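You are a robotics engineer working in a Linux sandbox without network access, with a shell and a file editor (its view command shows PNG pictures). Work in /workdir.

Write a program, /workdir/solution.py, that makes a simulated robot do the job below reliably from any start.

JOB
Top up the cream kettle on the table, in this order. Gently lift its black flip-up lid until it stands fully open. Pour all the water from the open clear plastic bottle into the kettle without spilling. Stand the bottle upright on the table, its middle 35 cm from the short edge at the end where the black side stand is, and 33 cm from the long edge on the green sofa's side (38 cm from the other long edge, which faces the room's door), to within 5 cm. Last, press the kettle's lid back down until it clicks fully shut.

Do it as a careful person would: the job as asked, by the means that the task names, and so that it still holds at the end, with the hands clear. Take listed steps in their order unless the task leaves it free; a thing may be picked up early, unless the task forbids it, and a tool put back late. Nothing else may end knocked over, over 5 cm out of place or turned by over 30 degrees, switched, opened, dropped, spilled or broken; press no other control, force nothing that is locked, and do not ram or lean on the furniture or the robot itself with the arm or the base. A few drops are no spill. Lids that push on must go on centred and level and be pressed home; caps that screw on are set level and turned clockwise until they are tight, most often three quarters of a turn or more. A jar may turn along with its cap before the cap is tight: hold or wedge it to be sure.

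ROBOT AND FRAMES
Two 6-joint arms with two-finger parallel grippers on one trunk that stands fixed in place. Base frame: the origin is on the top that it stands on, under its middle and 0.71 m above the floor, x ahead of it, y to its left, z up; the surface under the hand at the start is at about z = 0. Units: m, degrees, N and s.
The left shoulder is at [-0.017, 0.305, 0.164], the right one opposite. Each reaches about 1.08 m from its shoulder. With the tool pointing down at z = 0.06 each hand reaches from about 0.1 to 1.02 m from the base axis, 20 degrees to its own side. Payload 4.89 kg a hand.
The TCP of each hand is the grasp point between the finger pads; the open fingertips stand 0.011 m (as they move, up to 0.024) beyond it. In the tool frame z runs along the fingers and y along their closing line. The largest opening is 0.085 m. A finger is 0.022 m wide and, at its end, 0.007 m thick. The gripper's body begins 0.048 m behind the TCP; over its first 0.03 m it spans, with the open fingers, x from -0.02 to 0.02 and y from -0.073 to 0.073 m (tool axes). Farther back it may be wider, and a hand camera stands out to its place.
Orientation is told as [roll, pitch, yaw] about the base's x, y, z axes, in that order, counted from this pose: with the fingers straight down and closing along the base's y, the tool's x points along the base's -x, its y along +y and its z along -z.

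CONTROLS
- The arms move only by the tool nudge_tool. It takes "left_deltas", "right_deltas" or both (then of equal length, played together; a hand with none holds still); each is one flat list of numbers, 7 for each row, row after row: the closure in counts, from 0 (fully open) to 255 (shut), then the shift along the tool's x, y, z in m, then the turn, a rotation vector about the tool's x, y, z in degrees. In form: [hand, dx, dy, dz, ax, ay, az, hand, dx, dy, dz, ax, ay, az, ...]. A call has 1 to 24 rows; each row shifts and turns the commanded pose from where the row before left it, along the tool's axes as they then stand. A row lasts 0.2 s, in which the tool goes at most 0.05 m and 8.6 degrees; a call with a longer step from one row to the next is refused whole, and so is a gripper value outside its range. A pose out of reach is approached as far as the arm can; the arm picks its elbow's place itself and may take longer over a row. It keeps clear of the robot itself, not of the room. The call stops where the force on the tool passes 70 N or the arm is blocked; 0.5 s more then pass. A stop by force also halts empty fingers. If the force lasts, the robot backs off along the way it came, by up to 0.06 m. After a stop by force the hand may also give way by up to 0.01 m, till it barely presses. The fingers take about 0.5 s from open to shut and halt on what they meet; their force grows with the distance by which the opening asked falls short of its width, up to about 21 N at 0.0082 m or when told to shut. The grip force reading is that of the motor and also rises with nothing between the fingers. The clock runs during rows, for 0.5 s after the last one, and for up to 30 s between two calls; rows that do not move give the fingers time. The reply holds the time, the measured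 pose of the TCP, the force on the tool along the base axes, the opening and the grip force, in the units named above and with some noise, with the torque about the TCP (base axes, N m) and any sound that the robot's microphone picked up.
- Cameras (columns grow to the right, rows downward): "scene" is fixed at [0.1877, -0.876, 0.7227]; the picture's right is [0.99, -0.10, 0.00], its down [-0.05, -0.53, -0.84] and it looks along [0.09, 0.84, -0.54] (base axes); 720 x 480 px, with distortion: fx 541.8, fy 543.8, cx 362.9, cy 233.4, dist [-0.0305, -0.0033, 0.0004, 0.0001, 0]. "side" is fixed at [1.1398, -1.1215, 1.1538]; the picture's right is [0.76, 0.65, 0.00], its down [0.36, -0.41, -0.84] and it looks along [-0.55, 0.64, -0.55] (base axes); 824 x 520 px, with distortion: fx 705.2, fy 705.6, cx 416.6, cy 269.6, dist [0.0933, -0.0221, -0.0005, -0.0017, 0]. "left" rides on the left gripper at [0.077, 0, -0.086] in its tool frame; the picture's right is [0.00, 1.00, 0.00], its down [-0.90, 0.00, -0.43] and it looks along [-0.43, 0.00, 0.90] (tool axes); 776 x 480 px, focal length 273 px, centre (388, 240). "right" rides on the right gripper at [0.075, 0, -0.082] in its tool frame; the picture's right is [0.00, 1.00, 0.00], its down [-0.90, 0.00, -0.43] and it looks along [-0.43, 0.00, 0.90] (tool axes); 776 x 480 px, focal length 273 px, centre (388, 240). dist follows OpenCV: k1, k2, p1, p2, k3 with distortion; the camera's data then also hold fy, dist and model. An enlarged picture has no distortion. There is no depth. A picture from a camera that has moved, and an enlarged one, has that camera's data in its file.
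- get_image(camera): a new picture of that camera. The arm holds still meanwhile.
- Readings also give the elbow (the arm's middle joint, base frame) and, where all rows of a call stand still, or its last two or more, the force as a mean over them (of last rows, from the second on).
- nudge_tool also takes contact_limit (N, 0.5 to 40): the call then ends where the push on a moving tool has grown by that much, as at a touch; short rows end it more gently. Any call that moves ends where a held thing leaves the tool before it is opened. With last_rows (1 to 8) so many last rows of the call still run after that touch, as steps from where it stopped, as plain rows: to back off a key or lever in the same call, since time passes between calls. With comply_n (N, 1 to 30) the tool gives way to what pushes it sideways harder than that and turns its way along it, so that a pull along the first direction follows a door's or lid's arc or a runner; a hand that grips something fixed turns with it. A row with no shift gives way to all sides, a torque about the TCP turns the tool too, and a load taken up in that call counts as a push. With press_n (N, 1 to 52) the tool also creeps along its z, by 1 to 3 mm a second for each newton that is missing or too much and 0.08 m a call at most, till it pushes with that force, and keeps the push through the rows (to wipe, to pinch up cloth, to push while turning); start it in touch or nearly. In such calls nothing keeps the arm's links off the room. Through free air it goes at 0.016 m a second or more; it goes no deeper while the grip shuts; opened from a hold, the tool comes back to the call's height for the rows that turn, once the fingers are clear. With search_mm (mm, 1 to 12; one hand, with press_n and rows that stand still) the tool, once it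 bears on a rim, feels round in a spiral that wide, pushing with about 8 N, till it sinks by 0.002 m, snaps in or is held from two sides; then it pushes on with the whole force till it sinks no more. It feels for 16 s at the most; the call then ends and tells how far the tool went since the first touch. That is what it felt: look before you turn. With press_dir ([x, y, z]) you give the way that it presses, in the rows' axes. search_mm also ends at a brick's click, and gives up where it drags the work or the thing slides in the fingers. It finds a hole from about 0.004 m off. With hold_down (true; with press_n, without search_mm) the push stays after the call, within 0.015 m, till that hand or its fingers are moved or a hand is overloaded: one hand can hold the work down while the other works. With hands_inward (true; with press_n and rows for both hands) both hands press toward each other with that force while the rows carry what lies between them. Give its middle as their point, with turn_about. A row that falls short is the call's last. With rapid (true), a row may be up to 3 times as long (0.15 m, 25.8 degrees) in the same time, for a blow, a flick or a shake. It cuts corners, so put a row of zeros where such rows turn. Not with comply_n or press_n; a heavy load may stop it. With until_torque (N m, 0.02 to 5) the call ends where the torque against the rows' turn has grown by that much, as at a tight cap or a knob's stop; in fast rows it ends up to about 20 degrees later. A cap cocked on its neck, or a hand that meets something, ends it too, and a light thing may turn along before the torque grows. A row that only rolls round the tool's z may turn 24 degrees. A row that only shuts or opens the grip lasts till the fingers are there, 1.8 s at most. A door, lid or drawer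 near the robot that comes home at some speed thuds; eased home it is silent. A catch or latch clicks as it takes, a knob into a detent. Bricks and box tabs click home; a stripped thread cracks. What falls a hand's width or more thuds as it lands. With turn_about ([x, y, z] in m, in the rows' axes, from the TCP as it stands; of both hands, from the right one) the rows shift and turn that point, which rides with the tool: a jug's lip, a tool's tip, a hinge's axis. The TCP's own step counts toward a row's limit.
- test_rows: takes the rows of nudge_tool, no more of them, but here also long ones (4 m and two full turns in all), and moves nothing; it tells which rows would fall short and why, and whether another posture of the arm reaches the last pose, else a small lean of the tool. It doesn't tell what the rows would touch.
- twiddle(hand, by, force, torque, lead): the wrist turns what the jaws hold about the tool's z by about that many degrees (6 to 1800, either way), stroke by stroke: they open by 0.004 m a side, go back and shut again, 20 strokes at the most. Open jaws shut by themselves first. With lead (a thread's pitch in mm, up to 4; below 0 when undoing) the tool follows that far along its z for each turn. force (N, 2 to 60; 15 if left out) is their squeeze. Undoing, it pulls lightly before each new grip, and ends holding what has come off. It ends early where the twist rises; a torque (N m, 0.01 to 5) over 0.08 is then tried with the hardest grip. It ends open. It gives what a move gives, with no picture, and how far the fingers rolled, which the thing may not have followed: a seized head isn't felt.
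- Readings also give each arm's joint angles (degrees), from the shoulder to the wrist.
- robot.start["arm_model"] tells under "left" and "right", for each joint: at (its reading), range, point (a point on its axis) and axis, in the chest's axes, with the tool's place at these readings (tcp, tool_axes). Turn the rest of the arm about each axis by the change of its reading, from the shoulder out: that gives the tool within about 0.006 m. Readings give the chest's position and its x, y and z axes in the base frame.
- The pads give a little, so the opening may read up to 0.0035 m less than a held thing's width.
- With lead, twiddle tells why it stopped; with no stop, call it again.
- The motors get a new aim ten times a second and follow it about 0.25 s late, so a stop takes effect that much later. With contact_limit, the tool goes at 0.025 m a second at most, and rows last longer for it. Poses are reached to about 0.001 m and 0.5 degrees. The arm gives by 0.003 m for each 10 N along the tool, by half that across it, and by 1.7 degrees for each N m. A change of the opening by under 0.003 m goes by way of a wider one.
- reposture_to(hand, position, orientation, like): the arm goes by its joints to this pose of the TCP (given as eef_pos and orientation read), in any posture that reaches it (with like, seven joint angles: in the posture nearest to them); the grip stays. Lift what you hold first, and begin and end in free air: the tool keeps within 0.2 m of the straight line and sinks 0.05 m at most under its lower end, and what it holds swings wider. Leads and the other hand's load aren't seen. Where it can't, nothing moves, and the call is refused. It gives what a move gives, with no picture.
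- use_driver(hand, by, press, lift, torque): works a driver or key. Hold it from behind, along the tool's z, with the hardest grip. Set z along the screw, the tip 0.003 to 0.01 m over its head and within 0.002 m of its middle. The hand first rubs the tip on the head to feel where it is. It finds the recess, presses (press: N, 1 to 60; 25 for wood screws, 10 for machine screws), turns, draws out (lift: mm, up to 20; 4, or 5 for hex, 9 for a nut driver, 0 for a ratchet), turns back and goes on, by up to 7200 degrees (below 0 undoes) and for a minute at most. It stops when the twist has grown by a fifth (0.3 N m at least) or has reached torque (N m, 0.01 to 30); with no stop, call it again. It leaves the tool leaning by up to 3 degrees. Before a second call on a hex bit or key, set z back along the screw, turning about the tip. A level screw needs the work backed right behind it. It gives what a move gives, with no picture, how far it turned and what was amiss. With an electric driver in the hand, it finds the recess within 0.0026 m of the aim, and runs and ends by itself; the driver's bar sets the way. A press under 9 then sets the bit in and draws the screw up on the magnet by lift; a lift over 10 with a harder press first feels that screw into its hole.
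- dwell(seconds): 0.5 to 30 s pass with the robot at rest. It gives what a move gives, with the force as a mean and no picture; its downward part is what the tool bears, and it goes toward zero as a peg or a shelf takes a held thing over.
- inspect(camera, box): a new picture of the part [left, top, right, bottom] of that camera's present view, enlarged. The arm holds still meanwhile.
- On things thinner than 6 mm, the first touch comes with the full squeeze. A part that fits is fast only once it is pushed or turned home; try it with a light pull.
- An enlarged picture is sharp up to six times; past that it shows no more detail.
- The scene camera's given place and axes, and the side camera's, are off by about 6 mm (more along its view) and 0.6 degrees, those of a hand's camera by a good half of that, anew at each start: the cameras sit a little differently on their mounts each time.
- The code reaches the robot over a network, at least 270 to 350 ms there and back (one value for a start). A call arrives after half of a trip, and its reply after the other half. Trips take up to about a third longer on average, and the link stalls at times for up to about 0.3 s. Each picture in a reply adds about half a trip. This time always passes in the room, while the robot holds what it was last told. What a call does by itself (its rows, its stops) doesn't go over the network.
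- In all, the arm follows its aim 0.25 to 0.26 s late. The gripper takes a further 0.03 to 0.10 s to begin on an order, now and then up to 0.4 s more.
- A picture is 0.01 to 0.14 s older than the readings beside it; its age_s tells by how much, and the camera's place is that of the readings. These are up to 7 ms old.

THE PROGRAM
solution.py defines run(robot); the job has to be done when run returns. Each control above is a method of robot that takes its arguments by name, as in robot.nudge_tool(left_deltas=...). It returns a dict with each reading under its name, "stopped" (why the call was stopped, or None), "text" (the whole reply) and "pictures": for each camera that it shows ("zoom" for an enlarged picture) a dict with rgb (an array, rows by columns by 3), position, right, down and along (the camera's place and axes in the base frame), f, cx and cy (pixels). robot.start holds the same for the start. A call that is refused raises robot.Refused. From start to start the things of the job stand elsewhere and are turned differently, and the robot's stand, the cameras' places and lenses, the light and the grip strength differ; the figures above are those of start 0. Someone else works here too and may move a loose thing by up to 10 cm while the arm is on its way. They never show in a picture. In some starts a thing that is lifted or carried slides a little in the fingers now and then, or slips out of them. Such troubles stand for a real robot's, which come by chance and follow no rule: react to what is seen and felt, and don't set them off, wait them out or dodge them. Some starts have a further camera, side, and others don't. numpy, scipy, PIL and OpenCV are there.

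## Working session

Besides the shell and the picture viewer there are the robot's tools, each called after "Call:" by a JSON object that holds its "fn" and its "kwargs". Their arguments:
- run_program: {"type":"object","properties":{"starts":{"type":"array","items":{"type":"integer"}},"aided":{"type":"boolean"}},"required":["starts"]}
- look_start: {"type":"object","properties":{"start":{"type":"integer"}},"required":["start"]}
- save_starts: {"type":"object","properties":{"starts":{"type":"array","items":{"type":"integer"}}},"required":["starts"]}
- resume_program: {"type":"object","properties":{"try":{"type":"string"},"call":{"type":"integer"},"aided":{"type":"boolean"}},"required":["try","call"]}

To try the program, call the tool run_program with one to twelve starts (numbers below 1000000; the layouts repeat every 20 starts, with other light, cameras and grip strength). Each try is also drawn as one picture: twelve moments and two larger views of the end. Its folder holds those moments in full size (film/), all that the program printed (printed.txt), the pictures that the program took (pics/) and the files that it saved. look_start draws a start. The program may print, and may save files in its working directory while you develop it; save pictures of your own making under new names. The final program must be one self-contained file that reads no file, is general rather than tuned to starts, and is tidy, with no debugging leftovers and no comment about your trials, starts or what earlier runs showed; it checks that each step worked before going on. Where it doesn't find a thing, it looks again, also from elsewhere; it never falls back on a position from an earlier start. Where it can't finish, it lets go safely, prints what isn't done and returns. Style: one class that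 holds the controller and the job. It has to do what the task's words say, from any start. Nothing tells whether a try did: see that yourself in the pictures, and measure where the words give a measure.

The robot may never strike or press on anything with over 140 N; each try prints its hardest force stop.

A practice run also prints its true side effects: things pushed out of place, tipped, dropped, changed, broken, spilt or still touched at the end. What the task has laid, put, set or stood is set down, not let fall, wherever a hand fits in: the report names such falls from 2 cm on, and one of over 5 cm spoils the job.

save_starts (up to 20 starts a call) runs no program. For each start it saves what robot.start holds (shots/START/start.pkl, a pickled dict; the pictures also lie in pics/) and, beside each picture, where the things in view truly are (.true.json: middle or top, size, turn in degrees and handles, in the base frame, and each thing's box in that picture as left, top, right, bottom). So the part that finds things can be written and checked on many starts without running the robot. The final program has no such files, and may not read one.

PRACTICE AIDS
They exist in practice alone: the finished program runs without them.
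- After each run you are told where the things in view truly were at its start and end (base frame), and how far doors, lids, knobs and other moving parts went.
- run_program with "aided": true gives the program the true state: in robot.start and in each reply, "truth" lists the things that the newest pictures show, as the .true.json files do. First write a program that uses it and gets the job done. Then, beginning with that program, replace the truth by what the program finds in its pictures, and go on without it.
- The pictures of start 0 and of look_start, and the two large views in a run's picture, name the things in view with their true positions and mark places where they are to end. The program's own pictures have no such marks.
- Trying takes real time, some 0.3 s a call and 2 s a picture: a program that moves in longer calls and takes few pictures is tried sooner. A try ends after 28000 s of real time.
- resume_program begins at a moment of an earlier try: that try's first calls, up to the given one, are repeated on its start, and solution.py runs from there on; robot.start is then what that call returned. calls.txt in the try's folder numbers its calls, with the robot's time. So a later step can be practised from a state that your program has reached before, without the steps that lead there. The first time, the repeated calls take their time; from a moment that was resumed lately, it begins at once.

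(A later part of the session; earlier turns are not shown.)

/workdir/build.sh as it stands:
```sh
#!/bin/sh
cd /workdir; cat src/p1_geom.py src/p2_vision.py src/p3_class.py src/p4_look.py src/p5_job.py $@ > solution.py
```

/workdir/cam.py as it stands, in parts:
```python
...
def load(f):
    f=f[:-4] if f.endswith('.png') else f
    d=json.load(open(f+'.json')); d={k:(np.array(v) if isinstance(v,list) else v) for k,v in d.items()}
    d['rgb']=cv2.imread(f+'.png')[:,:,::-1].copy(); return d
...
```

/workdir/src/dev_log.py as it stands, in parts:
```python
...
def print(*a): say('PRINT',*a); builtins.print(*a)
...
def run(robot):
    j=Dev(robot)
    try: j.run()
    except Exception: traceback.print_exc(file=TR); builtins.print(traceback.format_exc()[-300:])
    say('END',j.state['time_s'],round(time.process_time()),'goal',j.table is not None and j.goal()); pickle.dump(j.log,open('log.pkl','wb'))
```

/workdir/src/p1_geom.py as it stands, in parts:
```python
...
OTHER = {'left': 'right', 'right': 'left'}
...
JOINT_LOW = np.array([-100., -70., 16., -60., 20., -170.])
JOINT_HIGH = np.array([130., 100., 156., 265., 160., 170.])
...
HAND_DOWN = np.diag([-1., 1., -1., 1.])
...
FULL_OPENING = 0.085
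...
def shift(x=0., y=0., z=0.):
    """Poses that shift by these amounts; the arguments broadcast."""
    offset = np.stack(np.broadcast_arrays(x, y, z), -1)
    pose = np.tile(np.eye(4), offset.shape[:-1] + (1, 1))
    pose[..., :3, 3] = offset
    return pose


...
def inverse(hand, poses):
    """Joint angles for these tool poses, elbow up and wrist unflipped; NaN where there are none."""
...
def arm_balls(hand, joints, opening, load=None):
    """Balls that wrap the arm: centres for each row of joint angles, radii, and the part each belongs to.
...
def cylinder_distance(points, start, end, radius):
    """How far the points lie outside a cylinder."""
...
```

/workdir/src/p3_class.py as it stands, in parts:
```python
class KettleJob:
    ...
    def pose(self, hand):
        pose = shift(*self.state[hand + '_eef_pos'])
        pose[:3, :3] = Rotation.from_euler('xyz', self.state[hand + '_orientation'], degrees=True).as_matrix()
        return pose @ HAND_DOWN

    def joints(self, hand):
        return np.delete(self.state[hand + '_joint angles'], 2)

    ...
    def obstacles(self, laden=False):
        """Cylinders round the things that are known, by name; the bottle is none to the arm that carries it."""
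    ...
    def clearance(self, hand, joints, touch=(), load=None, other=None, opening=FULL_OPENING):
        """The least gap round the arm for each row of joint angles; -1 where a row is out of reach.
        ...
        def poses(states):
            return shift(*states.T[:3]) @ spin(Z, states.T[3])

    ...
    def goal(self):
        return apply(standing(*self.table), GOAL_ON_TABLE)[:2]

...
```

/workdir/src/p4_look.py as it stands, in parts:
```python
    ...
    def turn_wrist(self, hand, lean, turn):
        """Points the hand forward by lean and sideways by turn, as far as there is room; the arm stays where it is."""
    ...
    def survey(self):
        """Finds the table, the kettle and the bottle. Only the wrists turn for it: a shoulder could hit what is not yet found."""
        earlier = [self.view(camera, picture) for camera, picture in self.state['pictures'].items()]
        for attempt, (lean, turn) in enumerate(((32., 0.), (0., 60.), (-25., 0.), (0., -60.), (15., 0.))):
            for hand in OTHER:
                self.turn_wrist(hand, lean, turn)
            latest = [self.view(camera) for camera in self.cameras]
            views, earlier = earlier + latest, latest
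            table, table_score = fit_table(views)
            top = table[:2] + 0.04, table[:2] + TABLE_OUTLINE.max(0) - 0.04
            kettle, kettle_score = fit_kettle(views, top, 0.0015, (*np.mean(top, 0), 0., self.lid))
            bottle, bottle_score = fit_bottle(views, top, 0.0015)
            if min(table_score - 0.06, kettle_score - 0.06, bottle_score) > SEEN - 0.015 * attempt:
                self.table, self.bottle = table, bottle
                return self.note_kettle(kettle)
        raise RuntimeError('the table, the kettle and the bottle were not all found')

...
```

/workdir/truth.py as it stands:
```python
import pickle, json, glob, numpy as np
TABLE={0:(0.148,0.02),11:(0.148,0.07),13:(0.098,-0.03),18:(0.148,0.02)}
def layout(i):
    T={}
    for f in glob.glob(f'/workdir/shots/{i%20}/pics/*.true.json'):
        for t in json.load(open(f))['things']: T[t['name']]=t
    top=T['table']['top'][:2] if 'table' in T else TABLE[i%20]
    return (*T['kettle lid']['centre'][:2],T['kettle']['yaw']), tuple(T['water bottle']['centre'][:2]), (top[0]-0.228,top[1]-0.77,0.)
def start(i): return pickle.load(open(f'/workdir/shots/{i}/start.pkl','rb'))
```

View /workdir/v/a0.jpg

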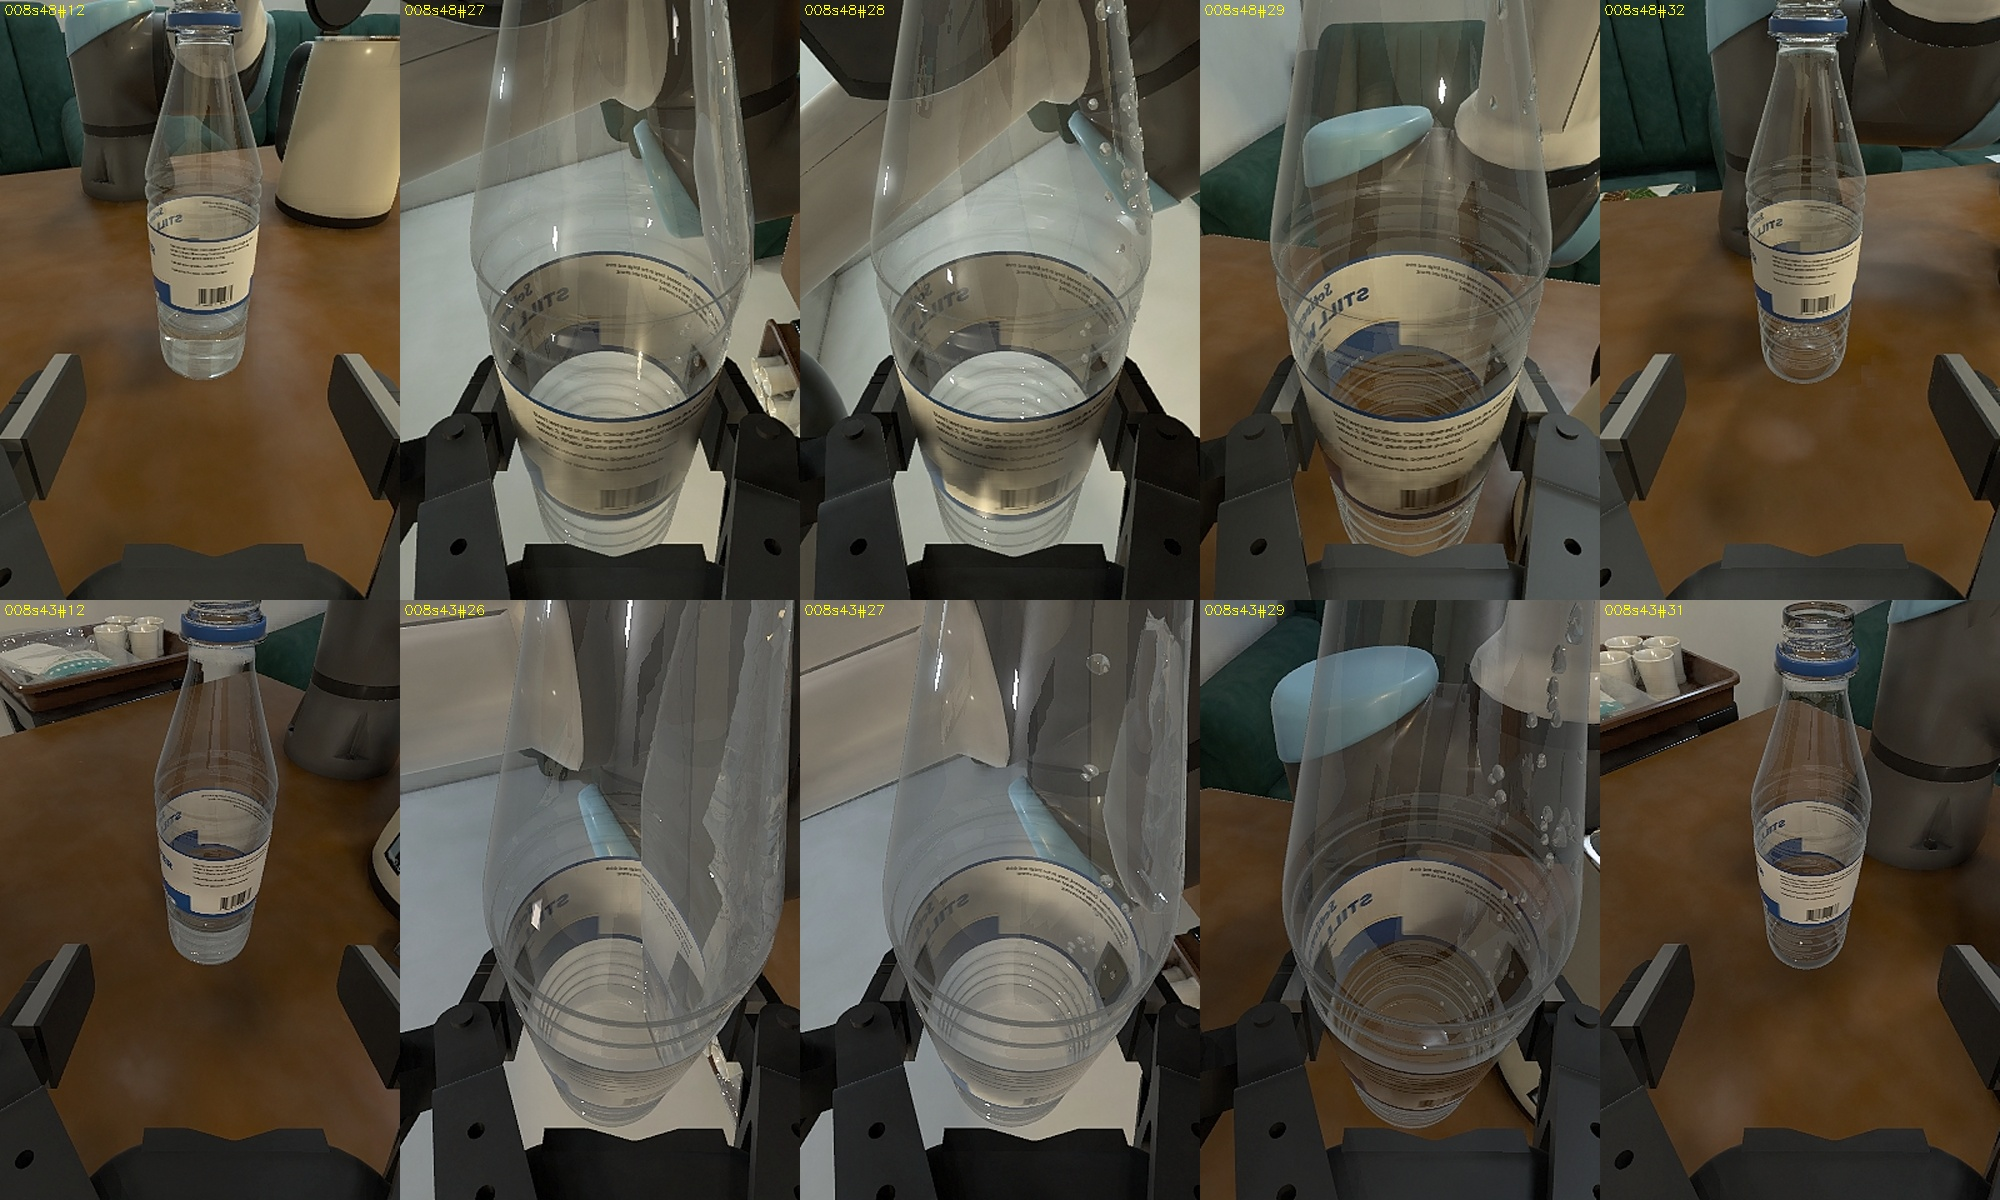

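```bash
cd /workdir && sed -i 's/top = table\[:2\] + 0.04, table\[:2\] + TABLE_OUTLINE.max(0) - 0.04/top = table[:2] + 0.025, table[:2] + TABLE_OUTLINE.max(0) - 0.025/' src/p4_look.py && ./build.sh src/dev_log.py && cat > fake.py <<'E'
# kinematic stand-in for the robot with perfect perception: tests planning on random layouts
import sys,time,types,io,contextlib,numpy as np
from truth import *
exec(''.join(open(f'/workdir/src/{n}.py').read() for n in('p1_geom','p2_vision','p3_class','p4_look','p5_job')))
np.set_printoptions(precision=3,suppress=True,linewidth=200)
STARTS=[{k:v for k,v in start(i).items() if k!='pictures'} for i in range(20)]
class Fake(KettleJob):
    def __init__(s,st,K,B,T):
        super().__init__(types.SimpleNamespace(start={**st,'pictures':{}},Refused=KeyError)); s.K,s.B,s.Tb=np.array(K),np.array(B),np.array(T); s.rows=0; s.trouble=[]; s.takes=0; s.worst=1; s.info=[]
    def nudge(s,hand,rows,**o):
        P=s.pose(hand); poses=[]; stopped=None
        for r in rows:
            D=shift(*r[:3]); D[:3,:3]=Rotation.from_rotvec(r[3:],degrees=True).as_matrix(); P=P@D; poses.append(P)
            if 'contact_limit' in o and (s.load[hand] is not None and (P@s.load[hand])[2,3]<0 or s.load[hand] is None and P[2,3]<.2505): stopped='touch'; break
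        lo,hi=JOINT_LOW.copy(),JOINT_HIGH.copy(); JOINT_LOW[:]-=3; JOINT_HIGH[:]+=3
        Q=inverse(hand,np.array(poses)); JOINT_LOW[:],JOINT_HIGH[:]=lo,hi
        if np.isnan(Q).any(): s.trouble.append('IK'); raise ValueError('ik')
        s.rows+=len(rows); st=s.state=dict(s.state); st[hand+'_eef_pos']=P[:3,3]; st[hand+'_orientation']=Rotation.from_matrix((P@HAND_DOWN)[:3,:3]).as_euler('xyz',degrees=True)
        st[hand+'_joint angles']=np.insert(Q[-1],2,0); st[hand+'_force']=np.zeros(3); st['stopped']=stopped
        w=s.opening[hand]; st[hand+'_width']=.024 if 0<w<.03 else .059 if w==0 and P[2,3]<.2 or s.load[hand] is not None else w
        if s.table is not None and s.opening[hand] in(FULL_OPENING,0.) and 'contact_limit' not in o:
            g=s.clearance(hand,Q,load=s.load[hand],touch=('lid','kettle','bottle') if s.load[hand] is None else (),opening=st[hand+'_width']).min(); s.worst=min(s.worst,g)
        return bool(stopped)
    def weight(s,h): return 1.2 if not s.full_weight else 0.1
    def survey(s):
        for h in OTHER: s.turn_wrist(h,32.,0.)
        s.table,s.kettle,s.bottle=s.Tb,s.K,s.B
    def see_kettle(s,h,reach=0): return True
    def watch_kettle(s,h): return True
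    def see_bottle(s,h,reach=0): return True
    def see_load(s,h): return True
    def take_bottle(s,h,sl): s.takes+=1; s.info.append(h[0]); return super().take_bottle(h,sl)
    def viewpoints(s,*a):
        v=super().viewpoints(*a)
        if not len(v): s.info.append('noview')
        return v
def random_layout(seed):
    rng=np.random.default_rng(seed)
    while True:
        T=np.array([rng.choice([-.08,-.08,-.13]),rng.choice(np.arange(-.85,-.54,.05)),0.])
        K=np.array([*(T[:2]+[rng.uniform(.2,.55),rng.uniform(.5,1.12)]),rng.uniform(-180,180)]); B=T[:2]+[rng.uniform(.36,.68),rng.uniform(.22,.72)]
        st=STARTS[rng.integers(20)]; j=Fake(st,K,B,T); j.table,j.kettle,j.bottle=T,K,B
        if np.linalg.norm(K[:2]-B)<.22 or np.linalg.norm(K[:2]-j.goal())<.2 or np.linalg.norm(B-j.goal())<.08: continue
        ob=j.obstacles(); ok=True
        for h in OTHER:
            c,r,p=arm_balls(h,j.joints(h),.085)
            ok&=min((cylinder_distance(c,*cy)-r).min() for n in('kettle','bottle') for cy in ob[n])>.01
        if ok and np.hypot(K[0]+.02,K[1])>.14: return st,K,B,T
if __name__=='__main__':
    for seed in eval(sys.argv[1]):
        st,K,B,T=random_layout(seed); j=Fake(st,K,B,T); t=time.time(); f=io.StringIO()
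        with contextlib.redirect_stdout(f):
            try: j.run()
            except ValueError as e: print('CRASH',e)
        L=f.getvalue().splitlines()
        print(seed,K,B,T[:2],''.join(j.info),'rows',j.rows,'gap',round(j.worst*1e3),f'{time.time()-t:.0f}s',L[-1][:60] if not L[-1].startswith('Done') else 'ok',len(L)-1,sorted(set(L[:-1])) or '',flush=True)
E
export OMP_NUM_THREADS=1; nohup python3 fake.py "range(100)" > fake0.txt 2>&1 &
sleep 60; cat fake0.txt
```

```text
0 [  0.31    0.53  113.707] [0.281 0.099] [-0.08 -0.55] lnoview rows 636 gap 21 5s ok 0 
1 [   0.226    0.181 -131.745] [ 0.409 -0.278] [-0.08 -0.6 ] r rows 655 gap 16 7s ok 0 
2 [   0.174    0.205 -146.91 ] [ 0.422 -0.216] [-0.13 -0.8 ] r rows 651 gap 17 5s ok 0 
3 [ 0.153  0.147 29.578] [ 0.26  -0.413] [-0.13 -0.85] r rows 658 gap 15 6s ok 0 
4 [   0.249    0.555 -150.899] [ 0.424 -0.142] [-0.13 -0.55]  rows 18 gap 1000 1s Not done: open the lid; pour the water; stand the bottle at  9 ['Setback: neither hand has a free way to the lid.']
5 [ 0.137  0.269 54.853] [ 0.355 -0.413] [-0.08 -0.85]  rows 156 gap 8 2s Not done: open the lid; pour the water; stand the bottle at  9 ['Setback: neither hand has a free way to the lid.']
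6 [  0.24    0.029 -45.181] [ 0.596 -0.164] [-0.08 -0.7 ] r rows 657 gap 20 12s ok 0 
7 [  0.384   0.331 -98.925] [0.326 0.007] [-0.13 -0.65] r rows 706 gap 17 6s ok 0 
8 [  0.416  -0.052 103.878] [ 0.508 -0.334] [-0.13 -0.75] r rows 649 gap 20 5s ok 0 
9 [ 0.22   0.324 99.912] [0.509 0.128] [-0.08 -0.55]  rows 18 gap 1000 1s Not done: open the lid; pour the water; stand the bottle at  9 ['Setback: neither hand has a free way to the lid.']
10 [  0.219   0.343 117.12 ] [ 0.338 -0.242] [-0.13 -0.75]  rows 88 gap 22 2s Not done: open the lid; pour the water; stand the bottle at  9 ['Setback: neither hand has a free way to the lid.']
```

Call:
{"fn": "run_program", "kwargs": {"starts": [40,41,42,44,45,46,47,49,50,51,52,53]}}

```text
start 40: the program ran to its end; ended at 456 s after 141 calls; force stops 0; side effects: none; picture: runs/009_start40/film.png
truly, at the start (base frame, m): kettle lid middle [0.173, 0.017, 0.199], turned to -0.0 degrees (shut 0.0, open 82.0); water bottle middle [0.421, -0.324, 0.107], turned -52.0 degrees; kettle middle [0.188, -0.006, 0.098], turned -58.0 degrees
truly, at the end (base frame, m): kettle lid middle [0.174, 0.016, 0.199], turned to -0.0 degrees (shut 0.0, open 82.0); water bottle middle [0.254, -0.393, 0.107], turned -52.0 degrees; kettle middle [0.19, -0.007, 0.098], turned -56.0 degrees
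truly, parts that move: kettle lid turns from 0 (shut) to 82 (open) degrees: -0 at the start, -0 to 82 on the way, -0 at the end; kettle switch turns from 0 (shut) to 14 (open) degrees: -0 at the start, -0 to -0 on the way, 0 at the end
Done: the water is in the kettle, the bottle stands at its place and the lid is shut.

start 41: the program ran to its end; ended at 291 s after 108 calls; force stops 0; side effects: none; picture: runs/009_start41/film.png
truly, at the start (base frame, m): kettle lid middle [0.255, -0.073, 0.199], turned to -0.0 degrees (shut 0.0, open 82.0); water bottle middle [0.512, -0.226, 0.107], turned 0.0 degrees; kettle middle [0.276, -0.055, 0.098], turned 42.0 degrees; table top [0.098, 0.02, 0.0], turned 90.0 degrees; kettle switch middle [0.359, -0.11, 0.022], turned to -0.0 degrees (shut 0.0, open 14.0)
truly, at the end (base frame, m): kettle lid middle [0.256, -0.073, 0.199], turned to -0.0 degrees (shut 0.0, open 82.0); water bottle middle [0.206, -0.399, 0.107], turned 21.0 degrees; kettle middle [0.277, -0.054, 0.098], turned 43.0 degrees; table top [0.098, 0.02, 0.0], turned 90.0 degrees
truly, parts that move: kettle lid turns from 0 (shut) to 82 (open) degrees: -0 at the start, -0 to 82 on the way, -0 at the end; kettle switch turns from 0 (shut) to 14 (open) degrees: -0 at the start, -0 to -0 on the way, 0 at the end
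Done: the water is in the kettle, the bottle stands at its place and the lid is shut.

start 42: the program ran to its end; ended at 293 s after 109 calls; force stops 0; side effects: none; picture: runs/009_start42/film.png
truly, at the start (base frame, m): kettle lid middle [0.118, 0.125, 0.199], turned to -0.0 degrees (shut 0.0, open 82.0); water bottle middle [0.383, -0.026, 0.107], turned -95.0 degrees; kettle middle [0.143, 0.136, 0.098], turned 23.0 degrees; table top [0.148, 0.22, 0.0], turned 90.0 degrees
truly, at the end (base frame, m): kettle lid middle [0.118, 0.126, 0.199], turned to -0.0 degrees (shut 0.0, open 82.0); water bottle middle [0.247, -0.201, 0.107], turned -103.0 degrees; kettle middle [0.144, 0.137, 0.098], turned 24.0 degrees; table top [0.148, 0.22, 0.0], turned 90.0 degrees
truly, parts that move: kettle lid turns from 0 (shut) to 82 (open) degrees: -0 at the start, -0 to 82 on the way, -0 at the end; kettle switch turns from 0 (shut) to 14 (open) degrees: 0 at the start, 0 to 0 on the way, 0 at the end
Done: the water is in the kettle, the bottle stands at its place and the lid is shut.

start 44: the program ran to its end; ended at 295 s after 113 calls; force stops 0; side effects: none; picture: runs/009_start44/film.png
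truly, at the start (base frame, m): kettle lid middle [0.199, -0.016, 0.199], turned to -0.0 degrees (shut 0.0, open 82.0); water bottle middle [0.434, 0.018, 0.107], turned -173.0 degrees; kettle middle [0.224, -0.004, 0.098], turned 27.0 degrees; table top [0.149, 0.22, 0.0], turned 90.0 degrees
truly, at the end (base frame, m): kettle lid middle [0.199, -0.016, 0.199], turned to -0.0 degrees (shut 0.0, open 82.0); water bottle middle [0.259, -0.194, 0.107], turned -160.0 degrees; kettle middle [0.225, -0.003, 0.098], turned 27.0 degrees; table top [0.149, 0.22, 0.0], turned 90.0 degrees
truly, parts that move: kettle lid turns from 0 (shut) to 82 (open) degrees: -0 at the start, -0 to 82 on the way, -0 at the end; kettle switch turns from 0 (shut) to 14 (open) degrees: -0 at the start, -0 to -0 on the way, 0 at the end
Done: the water is in the kettle, the bottle stands at its place and the lid is shut.

start 45: the program ran to its end; ended at 282 s after 107 calls; force stops 0; side effects: none; picture: runs/009_start45/film.png
truly, at the start (base frame, m): kettle lid middle [0.224, -0.122, 0.199], turned to -0.0 degrees (shut 0.0, open 82.0); water bottle middle [0.576, -0.37, 0.107], turned -166.0 degrees; kettle middle [0.209, -0.099, 0.098], turned 124.0 degrees; table top [0.148, 0.02, 0.0], turned 90.0 degrees
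truly, at the end (base frame, m): kettle lid middle [0.223, -0.122, 0.199], turned to -0.0 degrees (shut 0.0, open 82.0); water bottle middle [0.26, -0.401, 0.107], turned -113.0 degrees; kettle middle [0.208, -0.098, 0.098], turned 124.0 degrees; table top [0.148, 0.02, 0.0], turned 90.0 degrees
truly, parts that move: kettle lid turns from 0 (shut) to 82 (open) degrees: -0 at the start, -0 to 82 on the way, -0 at the end; kettle switch turns from 0 (shut) to 14 (open) degrees: -0 at the start, -0 to -0 on the way, 0 at the end
Done: the water is in the kettle, the bottle stands at its place and the lid is shut.

start 46: the program ran to its end; ended at 1169 s after 446 calls; force stops 0; side effects: none; picture: runs/009_start46/film.png
truly, at the start (base frame, m): kettle lid middle [0.191, -0.161, 0.199], turned to -0.0 degrees (shut 0.0, open 82.0); water bottle middle [0.562, -0.136, 0.107], turned -111.0 degrees; kettle middle [0.218, -0.152, 0.098], turned 20.0 degrees; table top [0.149, -0.03, 0.0], turned 90.0 degrees
truly, at the end (base frame, m): kettle lid middle [0.241, -0.145, 0.256], turned to 81.9 degrees (shut 0.0, open 82.0); water bottle middle [0.573, -0.15, 0.107], turned -171.0 degrees; kettle middle [0.22, -0.153, 0.098], turned 18.0 degrees; table top [0.149, -0.03, 0.0], turned 90.0 degrees; kettle switch middle [0.273, -0.237, 0.022], turned to 0.0 degrees (shut 0.0, open 14.0)
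truly, parts that move: kettle lid turns from 0 (shut) to 82 (open) degrees: -0 at the start, -0 to 82 on the way, 81.9 at the end; kettle switch turns from 0 (shut) to 14 (open) degrees: -0 at the start, -0 to -0 on the way, 0 at the end
Setback: the kettle is not seen under the bottle.
Setback: the kettle is not seen under the bottle.
Setback: the kettle is not seen under the bottle.
Setback: the kettle is not seen under the bottle.
Setback: the kettle is not seen under the bottle.
Setback: the kettle is not seen under the bottle.
Setback: the kettle is not seen under the bottle.
Setback: the kettle is not seen under the bottle.
Setback: the kettle is not seen under the bottle.
Not done: pour the water; stand the bottle at its place; press the lid shut; take the hands away.

start 47: the program ran to its end; ended at 293 s after 106 calls; force stops 0; side effects: none; picture: runs/009_start47/film.png
truly, at the start (base frame, m): kettle lid middle [0.175, -0.157, 0.199], turned to -0.0 degrees (shut 0.0, open 82.0); water bottle middle [0.435, -0.074, 0.107], turned -20.0 degrees; kettle middle [0.173, -0.129, 0.098], turned 95.0 degrees; table top [0.149, 0.02, 0.0], turned 90.0 degrees
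truly, at the end (base frame, m): kettle lid middle [0.175, -0.156, 0.199], turned to -0.0 degrees (shut 0.0, open 82.0); water bottle middle [0.256, -0.395, 0.107], turned 61.0 degrees; kettle middle [0.173, -0.128, 0.098], turned 95.0 degrees; table top [0.149, 0.02, 0.0], turned 90.0 degrees
truly, parts that move: kettle lid turns from 0 (shut) to 82 (open) degrees: -0 at the start, -0 to 82 on the way, -0 at the end; kettle switch turns from 0 (shut) to 14 (open) degrees: -0 at the start, -0 to -0 on the way, 0 at the end
Done: the water is in the kettle, the bottle stands at its place and the lid is shut.

start 49: the program ran to its end; ended at 318 s after 116 calls; force stops 0; side effects: none; picture: runs/009_start49/film.png
truly, at the start (base frame, m): kettle lid middle [0.226, -0.046, 0.199], turned to -0.0 degrees (shut 0.0, open 82.0); water bottle middle [0.493, -0.141, 0.107], turned -168.0 degrees; kettle middle [0.252, -0.058, 0.098], turned -24.0 degrees
truly, at the end (base frame, m): kettle lid middle [0.227, -0.046, 0.199], turned to -0.0 degrees (shut 0.0, open 82.0); water bottle middle [0.254, -0.447, 0.107], turned -140.0 degrees; kettle middle [0.252, -0.058, 0.098], turned -24.0 degrees; table top [0.149, -0.03, 0.0], turned 90.0 degrees
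truly, parts that move: kettle lid turns from 0 (shut) to 82 (open) degrees: -0 at the start, -0 to 82 on the way, -0 at the end; kettle switch turns from 0 (shut) to 14 (open) degrees: -0 at the start, -0 to -0 on the way, 0 at the end
Done: the water is in the kettle, the bottle stands at its place and the lid is shut.

start 50: the program ran to its end; ended at 288 s after 109 calls; force stops 0; side effects: none; picture: runs/009_start50/film.png
truly, at the start (base frame, m): kettle lid middle [0.224, 0.05, 0.199], turned to -0.0 degrees (shut 0.0, open 82.0); water bottle middle [0.475, -0.174, 0.107], turned -88.0 degrees; kettle middle [0.24, 0.073, 0.098], turned 55.0 degrees
truly, at the end (base frame, m): kettle lid middle [0.224, 0.051, 0.199], turned to -0.0 degrees (shut 0.0, open 82.0); water bottle middle [0.255, -0.339, 0.107], turned -73.0 degrees; kettle middle [0.24, 0.074, 0.098], turned 56.0 degrees
truly, parts that move: kettle lid turns from 0 (shut) to 82 (open) degrees: -0 at the start, -0 to 82 on the way, -0 at the end; kettle switch turns from 0 (shut) to 14 (open) degrees: -0 at the start, -0 to -0 on the way, 0 at the end
Done: the water is in the kettle, the bottle stands at its place and the lid is shut.

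start 51: the program ran to its end; ended at 318 s after 116 calls; force stops 0; side effects: none; picture: runs/009_start51/film.png
truly, at the start (base frame, m): kettle lid middle [0.204, 0.031, 0.199], turned to -0.0 degrees (shut 0.0, open 82.0); water bottle middle [0.499, -0.125, 0.107], turned 99.0 degrees; kettle middle [0.229, 0.018, 0.098], turned -26.0 degrees
truly, at the end (base frame, m): kettle lid middle [0.205, 0.031, 0.199], turned to -0.0 degrees (shut 0.0, open 82.0); water bottle middle [0.256, -0.349, 0.107], turned 122.0 degrees; kettle middle [0.23, 0.018, 0.098], turned -26.0 degrees
truly, parts that move: kettle lid turns from 0 (shut) to 82 (open) degrees: -0 at the start, -0 to 82 on the way, -0 at the end; kettle switch turns from 0 (shut) to 14 (open) degrees: -0 at the start, -0 to -0 on the way, 0 at the end
Done: the water is in the kettle, the bottle stands at its place and the lid is shut.

start 52: the program ran to its end; ended at 336 s after 124 calls; force stops 0; side effects: none; picture: runs/009_start52/film.png
truly, at the start (base frame, m): kettle lid middle [0.255, 0.259, 0.199], turned to -0.0 degrees (shut 0.0, open 82.0); water bottle middle [0.506, -0.598, 0.107], turned -138.0 degrees; kettle middle [0.262, 0.232, 0.098], turned -74.0 degrees; table top [0.148, -0.08, 0.0], turned 90.0 degrees
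truly, at the end (base frame, m): kettle lid middle [0.256, 0.259, 0.199], turned to -0.0 degrees (shut 0.0, open 82.0); water bottle middle [0.251, -0.497, 0.107], turned -138.0 degrees; kettle middle [0.263, 0.232, 0.098], turned -73.0 degrees; table top [0.148, -0.08, 0.0], turned 90.0 degrees
truly, parts that move: kettle lid turns from 0 (shut) to 82 (open) degrees: -0 at the start, -0 to 82 on the way, -0 at the end; kettle switch turns from 0 (shut) to 14 (open) degrees: 0 at the start, 0 to 0 on the way, 0 at the end
Done: the water is in the kettle, the bottle stands at its place and the lid is shut.

start 53: the program ran to its end; ended at 302 s after 112 calls; force stops 0; side effects: none; picture: runs/009_start53/film.png
truly, at the start (base frame, m): kettle lid middle [0.149, -0.01, 0.199], turned to -0.0 degrees (shut 0.0, open 82.0); water bottle middle [0.526, -0.409, 0.107], turned 151.0 degrees; kettle middle [0.126, -0.026, 0.098], turned -144.0 degrees
truly, at the end (base frame, m): kettle lid middle [0.149, -0.01, 0.199], turned to -0.0 degrees (shut 0.0, open 82.0); water bottle middle [0.209, -0.441, 0.107], turned -172.0 degrees; kettle middle [0.126, -0.026, 0.098], turned -144.0 degrees
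truly, parts that move: kettle lid turns from 0 (shut) to 82 (open) degrees: -0 at the start, -0 to 82 on the way, -0 at the end; kettle switch turns from 0 (shut) to 14 (open) degrees: 0 at the start, 0 to 0 on the way, 0 at the end
Done: the water is in the kettle, the bottle stands at its place and the lid is shut.
```

```bash
cd /workdir && ls && ls runs | tail -20 && cat runs/009_start46/trace.txt | cut -c1-220 | head -150
```

```text
base0.py
build.sh
cal.pkl
cam.py
fake.py
fake0.txt
held0.pkl
held1.pkl
kin.py
logs.py
lst.py
mont.py
o0.txt
o1.txt
pics
plan_all.py
runs
sheet.py
shots
solution.py
src
start0
t.py
t1.py
t10.py
t11.py
t12.py
t13.py
t14.py
t15.py
t16.py
t2.py
t3.py
t4.py
t5.py
t6.py
t7.py
t7b.py
t8.py
t9.py
truth.py
v
vis.py
why.py
006_start35
006_start36
006_start37
006_start38
007_start43
007_start48
008_start43
008_start48
009_start40
009_start41
009_start42
009_start44
009_start45
009_start46
009_start47
009_start49
009_start50
009_start51
009_start52
009_start53
STEP survey 0.0 1
  pic 0 scene survey
  pic 1 right survey
    mount_error [-0.002   0.0007 -0.0033]
  pic 2 left survey
    mount_error [0.     0.0035 0.0014]
  pic 3 side survey
  3.6 l 9  [0.2603, -0.0037, 0.5426] [0.1, 0.4, -0.8] 0.0853 
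  6.3 r 9  [0.2554, -0.408, 0.5487] [0.7, 0.2, 1.1] 0.0854 
  pic 4 scene survey
  pic 5 right survey
  pic 6 left survey
  pic 7 side survey
    fit_table [-0.08   -0.8015  0.    ] 0.51
    fit_kettle [ 0.1886 -0.1645 19.125   0.    ] 0.5
    fit_bottle [ 0.5641 -0.1386] 0.42
STEP open_lid 6.3 32
    find_route 21
  41.6 l 11  [0.14, 0.1889, 0.6612] [0.1, -0.1, -0.1] 0.0853 
    find_route 54
  45.3 r 14  [0.1756, -0.169, 0.3266] [0.2, 0.1, 0.5] 0.0854 
  pic 8 right sight_kettle
    fit_kettle [ 0.1886 -0.1635 16.125   1.5   ] 0.44
  49.3 r 8  [0.1763, -0.167, 0.2716] [-0.2, -0.1, -0.8] 0.0854 
  pic 9 right sight_kettle
    fit_kettle [ 0.1893 -0.1629 16.5     0.    ] 0.43
  53.0 r 6  [0.1764, -0.1664, 0.2376] [0.6, 0.4, -1.3] 0.05 
  54.7 r 4  [0.1763, -0.1672, 0.2367] [-0.7, 0.1, 0.1] 0.05 
  56.4 r 3  [0.1763, -0.1671, 0.2368] [-0.2, -0.2, 0.2] 0.0237 
  58.6 r 6  [0.181, -0.1658, 0.2466] [1.0, 5.7, -1.4] 0.0237 
  61.3 r 9  [0.1928, -0.1614, 0.2629] [-3.3, 0.6, 2.5] 0.0237 
  64.0 r 9  [0.2073, -0.1568, 0.2755] [-0.8, 4.1, -0.3] 0.0237 
  66.6 r 9  [0.2244, -0.1504, 0.2839] [0.0, -0.7, 0.2] 0.0237 
  69.3 r 9  [0.2437, -0.145, 0.2882] [-1.3, 3.7, -0.4] 0.0237 
  72.0 r 8  [0.2606, -0.1391, 0.288] [0.2, 0.6, 0.7] 0.0237 
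  74.1 r 6  [0.2711, -0.1363, 0.2865] [-1.2, 1.2, 3.0] 0.0237 
  76.5 r 3  [0.2718, -0.1362, 0.2854] [-1.0, 0.3, -0.2] 0.0855 
  79.0 r 8  [0.3185, -0.1226, 0.3355] [0.3, -0.6, -0.9] 0.0855 
  pic 10 right sight_kettle
    fit_kettle [ 0.1906 -0.1629 18.     82.    ] 0.38
STEP empty_bottle 79.0 36
    choose_grasp [array([ 0.5641, -0.1386]), array([ 0.25  , -0.4515])] ('right', 12.0)
    choose_grasp [array([ 0.5641, -0.1386]), array([ 0.25  , -0.4515])] ('right', 12.0)
    find_route 40
  90.3 r 14  [0.6387, -0.2344, 0.2658] [-0.9, -0.3, 0.2] 0.0855 
  pic 11 right see_bottle
    fit_bottle [ 0.561  -0.1357] 0.43
  94.6 r 12  [0.6338, -0.2305, 0.1044] [-0.1, -0.4, -0.2] 0.0855 
  pic 12 right see_bottle
    fit_bottle [ 0.562  -0.1355] 0.45
  98.0 r 8  [0.5996, -0.1851, 0.0954] [-0.4, -0.8, -0.2] 0.0855 
  pic 13 right see_bottle
    fit_bottle [ 0.5619 -0.1356] 0.5
  101.8 r 9  [0.5637, -0.1367, 0.0804] [-1.3, -0.6, -0.9] 0.0855 
  103.5 r 4  [0.5635, -0.1381, 0.0805] [0.5, -0.4, -0.2] 0.0855 
    weight 0.05
  107.7 r 3  [0.563, -0.1382, 0.0804] [0.2, -0.1, 0.1] 0.072 
  109.3 r 3  [0.5632, -0.1383, 0.0806] [-0.5, 0.1, 0.8] 0.061 
  111.7 r 8  [0.5648, -0.1372, 0.1149] [0.2, -0.1, -1.7] 0.061 
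  pic 14 right see_load
    fit_load [-78.9  -0.   21.2] 12.3 0.45
    find_route 79
  pic 15 left sight_kettle
    fit_kettle [ 0.1899 -0.1666 19.125  82.    ] 0.4
  pic 16 right see_load
    fit_load [-79.1  -0.   21.6] 12.4 0.46
  129.0 r 11  [0.4322, -0.0649, 0.1607] [-0.3, -1.1, -1.3] 0.061 
  pic 17 left sight_kettle
    fit_kettle [ 0.1903 -0.167  19.5    82.    ] 0.4
  pic 18 right see_load
    fit_load [-79.  -0.  22.] 12.6 0.43
  135.7 r 11  [0.2895, 0.0057, 0.2053] [-0.4, -0.8, -0.3] 0.061 
  pic 19 left sight_kettle
    fit_kettle [ 0.19   -0.1662 19.125  82.    ] 0.42
  pic 20 right see_load
    fit_load [-78.8  -0.   22. ] 12.6 0.43
  142.3 r 11  [0.1436, -0.0174, 0.2265] [-0.3, 0.0, -2.0] 0.061 
  pic 21 left sight_kettle
    fit_kettle [ 0.1903 -0.1667 19.5    78.5   ] 0.38
  pic 22 right see_load
    fit_load [-79.3  -0.   21.1] 12.5 0.46
  148.6 r 11  [0.0424, -0.1221, 0.1974] [-0.3, 0.9, -1.9] 0.061 
  pic 23 left sight_kettle
    fit_kettle [ 0.1878 -0.1652 20.625  82.    ] 0.19
  pic 24 right sight_kettle
    fit_kettle [ 0.1891 -0.1627 18.375  82.    ] 0.22
  File "solution.py", line 1112, in empty_bottle
    self.pour(hand)
    ~~~~~~~~~^^^^^^
  File "solution.py", line 1086, in pour
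    require(self.watch_kettle(watcher) or self.watch_kettle(hand), 'the kettle is not seen under the bottle')
    ~~~~~~~^^^^^^^^^^^^^^^^^^^^^^^^^^^^^^^^^^^^^^^^^^^^^^^^^^^^^^^^^^^^^^^^^^^^^^^^^^^^^^^^^^^^^^^^^^^^^^^^^^
  File "solution.py", line 61, in require
    raise RuntimeError(trouble)
RuntimeError: the kettle is not seen under the bottle

PRINT Setback: the kettle is not seen under the bottle.
STEP recover 148.6 65
  pic 25 right see_load
    fit_load [-79.5  -0.   21.7] 12.8 0.46
    find_route 81
  pic 26 right see_load
    fit_load [-79.5  -0.   21.7] 12.8 0.47
  163.7 r 11  [0.1339, -0.0128, 0.248] [-0.8, 0.1, -1.1] 0.061 
  pic 27 right see_load
    fit_load [-79.2  -0.   22.1] 12.9 0.47
  167.9 r 11  [0.2934, -0.0176, 0.2237] [-0.9, -0.4, -1.3] 0.061 
  pic 28 right see_load
    fit_load [-79.2  -0.   22.6] 12.9 0.43
  172.2 r 11  [0.4498, -0.0765, 0.1773] [-0.1, 0.6, -2.1] 0.061 
  pic 29 right see_load
    fit_load [-78.8  -0.   22.2] 12.6 0.45
  176.5 r 11  [0.564, -0.1396, 0.1182] [-0.4, -0.8, -1.1] 0.061 
  pic 30 right see_load
    fit_load [-78.5  -0.   22.5] 12.6 0.46
  179.7 r 7  [0.5644, -0.1392, 0.0955] [0.4, 0.1, -0.6] 0.061 
  184.2 r 18 stopped in row 18 (right hand): the force on the tool changed by as much as was asked; the commanded pose now lies on the row's line, as far along as  [0.5651, -0.1397, 0.0806] [0.1, 0.0, 0.4] 0.061 
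  185.8 r 3  [0.5651, -0.1396, 0.0802] [-0.1, 0.4, 0.5] 0.0702 
  187.5 r 3  [0.5651, -0.1396, 0.0802] [-1.2, 0.2, -1.4] 0.0853 
  190.8 r 12  [0.6366, -0.2327, 0.106] [-0.3, -0.4, -0.6] 0.0853 
  pic 31 right see_bottle
    fit_bottle [ 0.5637 -0.137 ] 0.45
  pic 32 right sight_kettle
    fit_kettle [ 0.1838 -0.1589 18.375  79.5   ] 0.32
  pic 33 right see_bottle
    fit_bottle [ 0.5638 -0.1369] 0.46
STEP empty_bottle 190.8 77
    choose_grasp [array([ 0.5638, -0.1369]), array([ 0.25  , -0.4515])] ('right', 12.0)
    choose_grasp [array([ 0.5638, -0.1369]), array([ 0.25  , -0.4515])] ('right', 12.0)
    find_route 11
  200.2 r 8  [0.6374, -0.2327, 0.2678] [0.1, 0.0, -1.2] 0.0853 
  pic 34 right see_bottle
    fit_bottle [ 0.5626 -0.1374] 0.43
  204.3 r 12  [0.6357, -0.2317, 0.1041] [0.0, 0.4, 0.0] 0.0853 
  pic 35 right see_bottle
    fit_bottle [ 0.5636 -0.1368] 0.46
  207.6 r 8  [0.601, -0.1849, 0.0921] [-0.5, 0.1, -0.1] 0.0853 
  pic 36 right see_bottle
    fit_bottle [ 0.5638 -0.1369] 0.51
  211.2 r 8  [0.5655, -0.1397, 0.081] [-0.4, 0.7, 1.0] 0.0853 
  212.9 r 4  [0.5652, -0.1386, 0.08] [0.5, -0.6, -0.5] 0.0853 
    weight -0.02
  217.0 r 3  [0.5652, -0.1387, 0.0799] [0.2, -0.2, 0.3] 0.0721 
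  219.2 r 3  [0.5654, -0.1389, 0.0803] [0.1, -0.2, 0.4] 0.0607 
  221.8 r 8  [0.5664, -0.1392, 0.1161] [-0.8, -0.6, -2.2] 0.0607 
  pic 37 right see_load
    fit_load [-79.2  -0.   21.3] 12.1 0.45
    find_route 88
  pic 38 left sight_kettle
    fit_kettle [ 0.19   -0.1666 19.5    82.    ] 0.4
```

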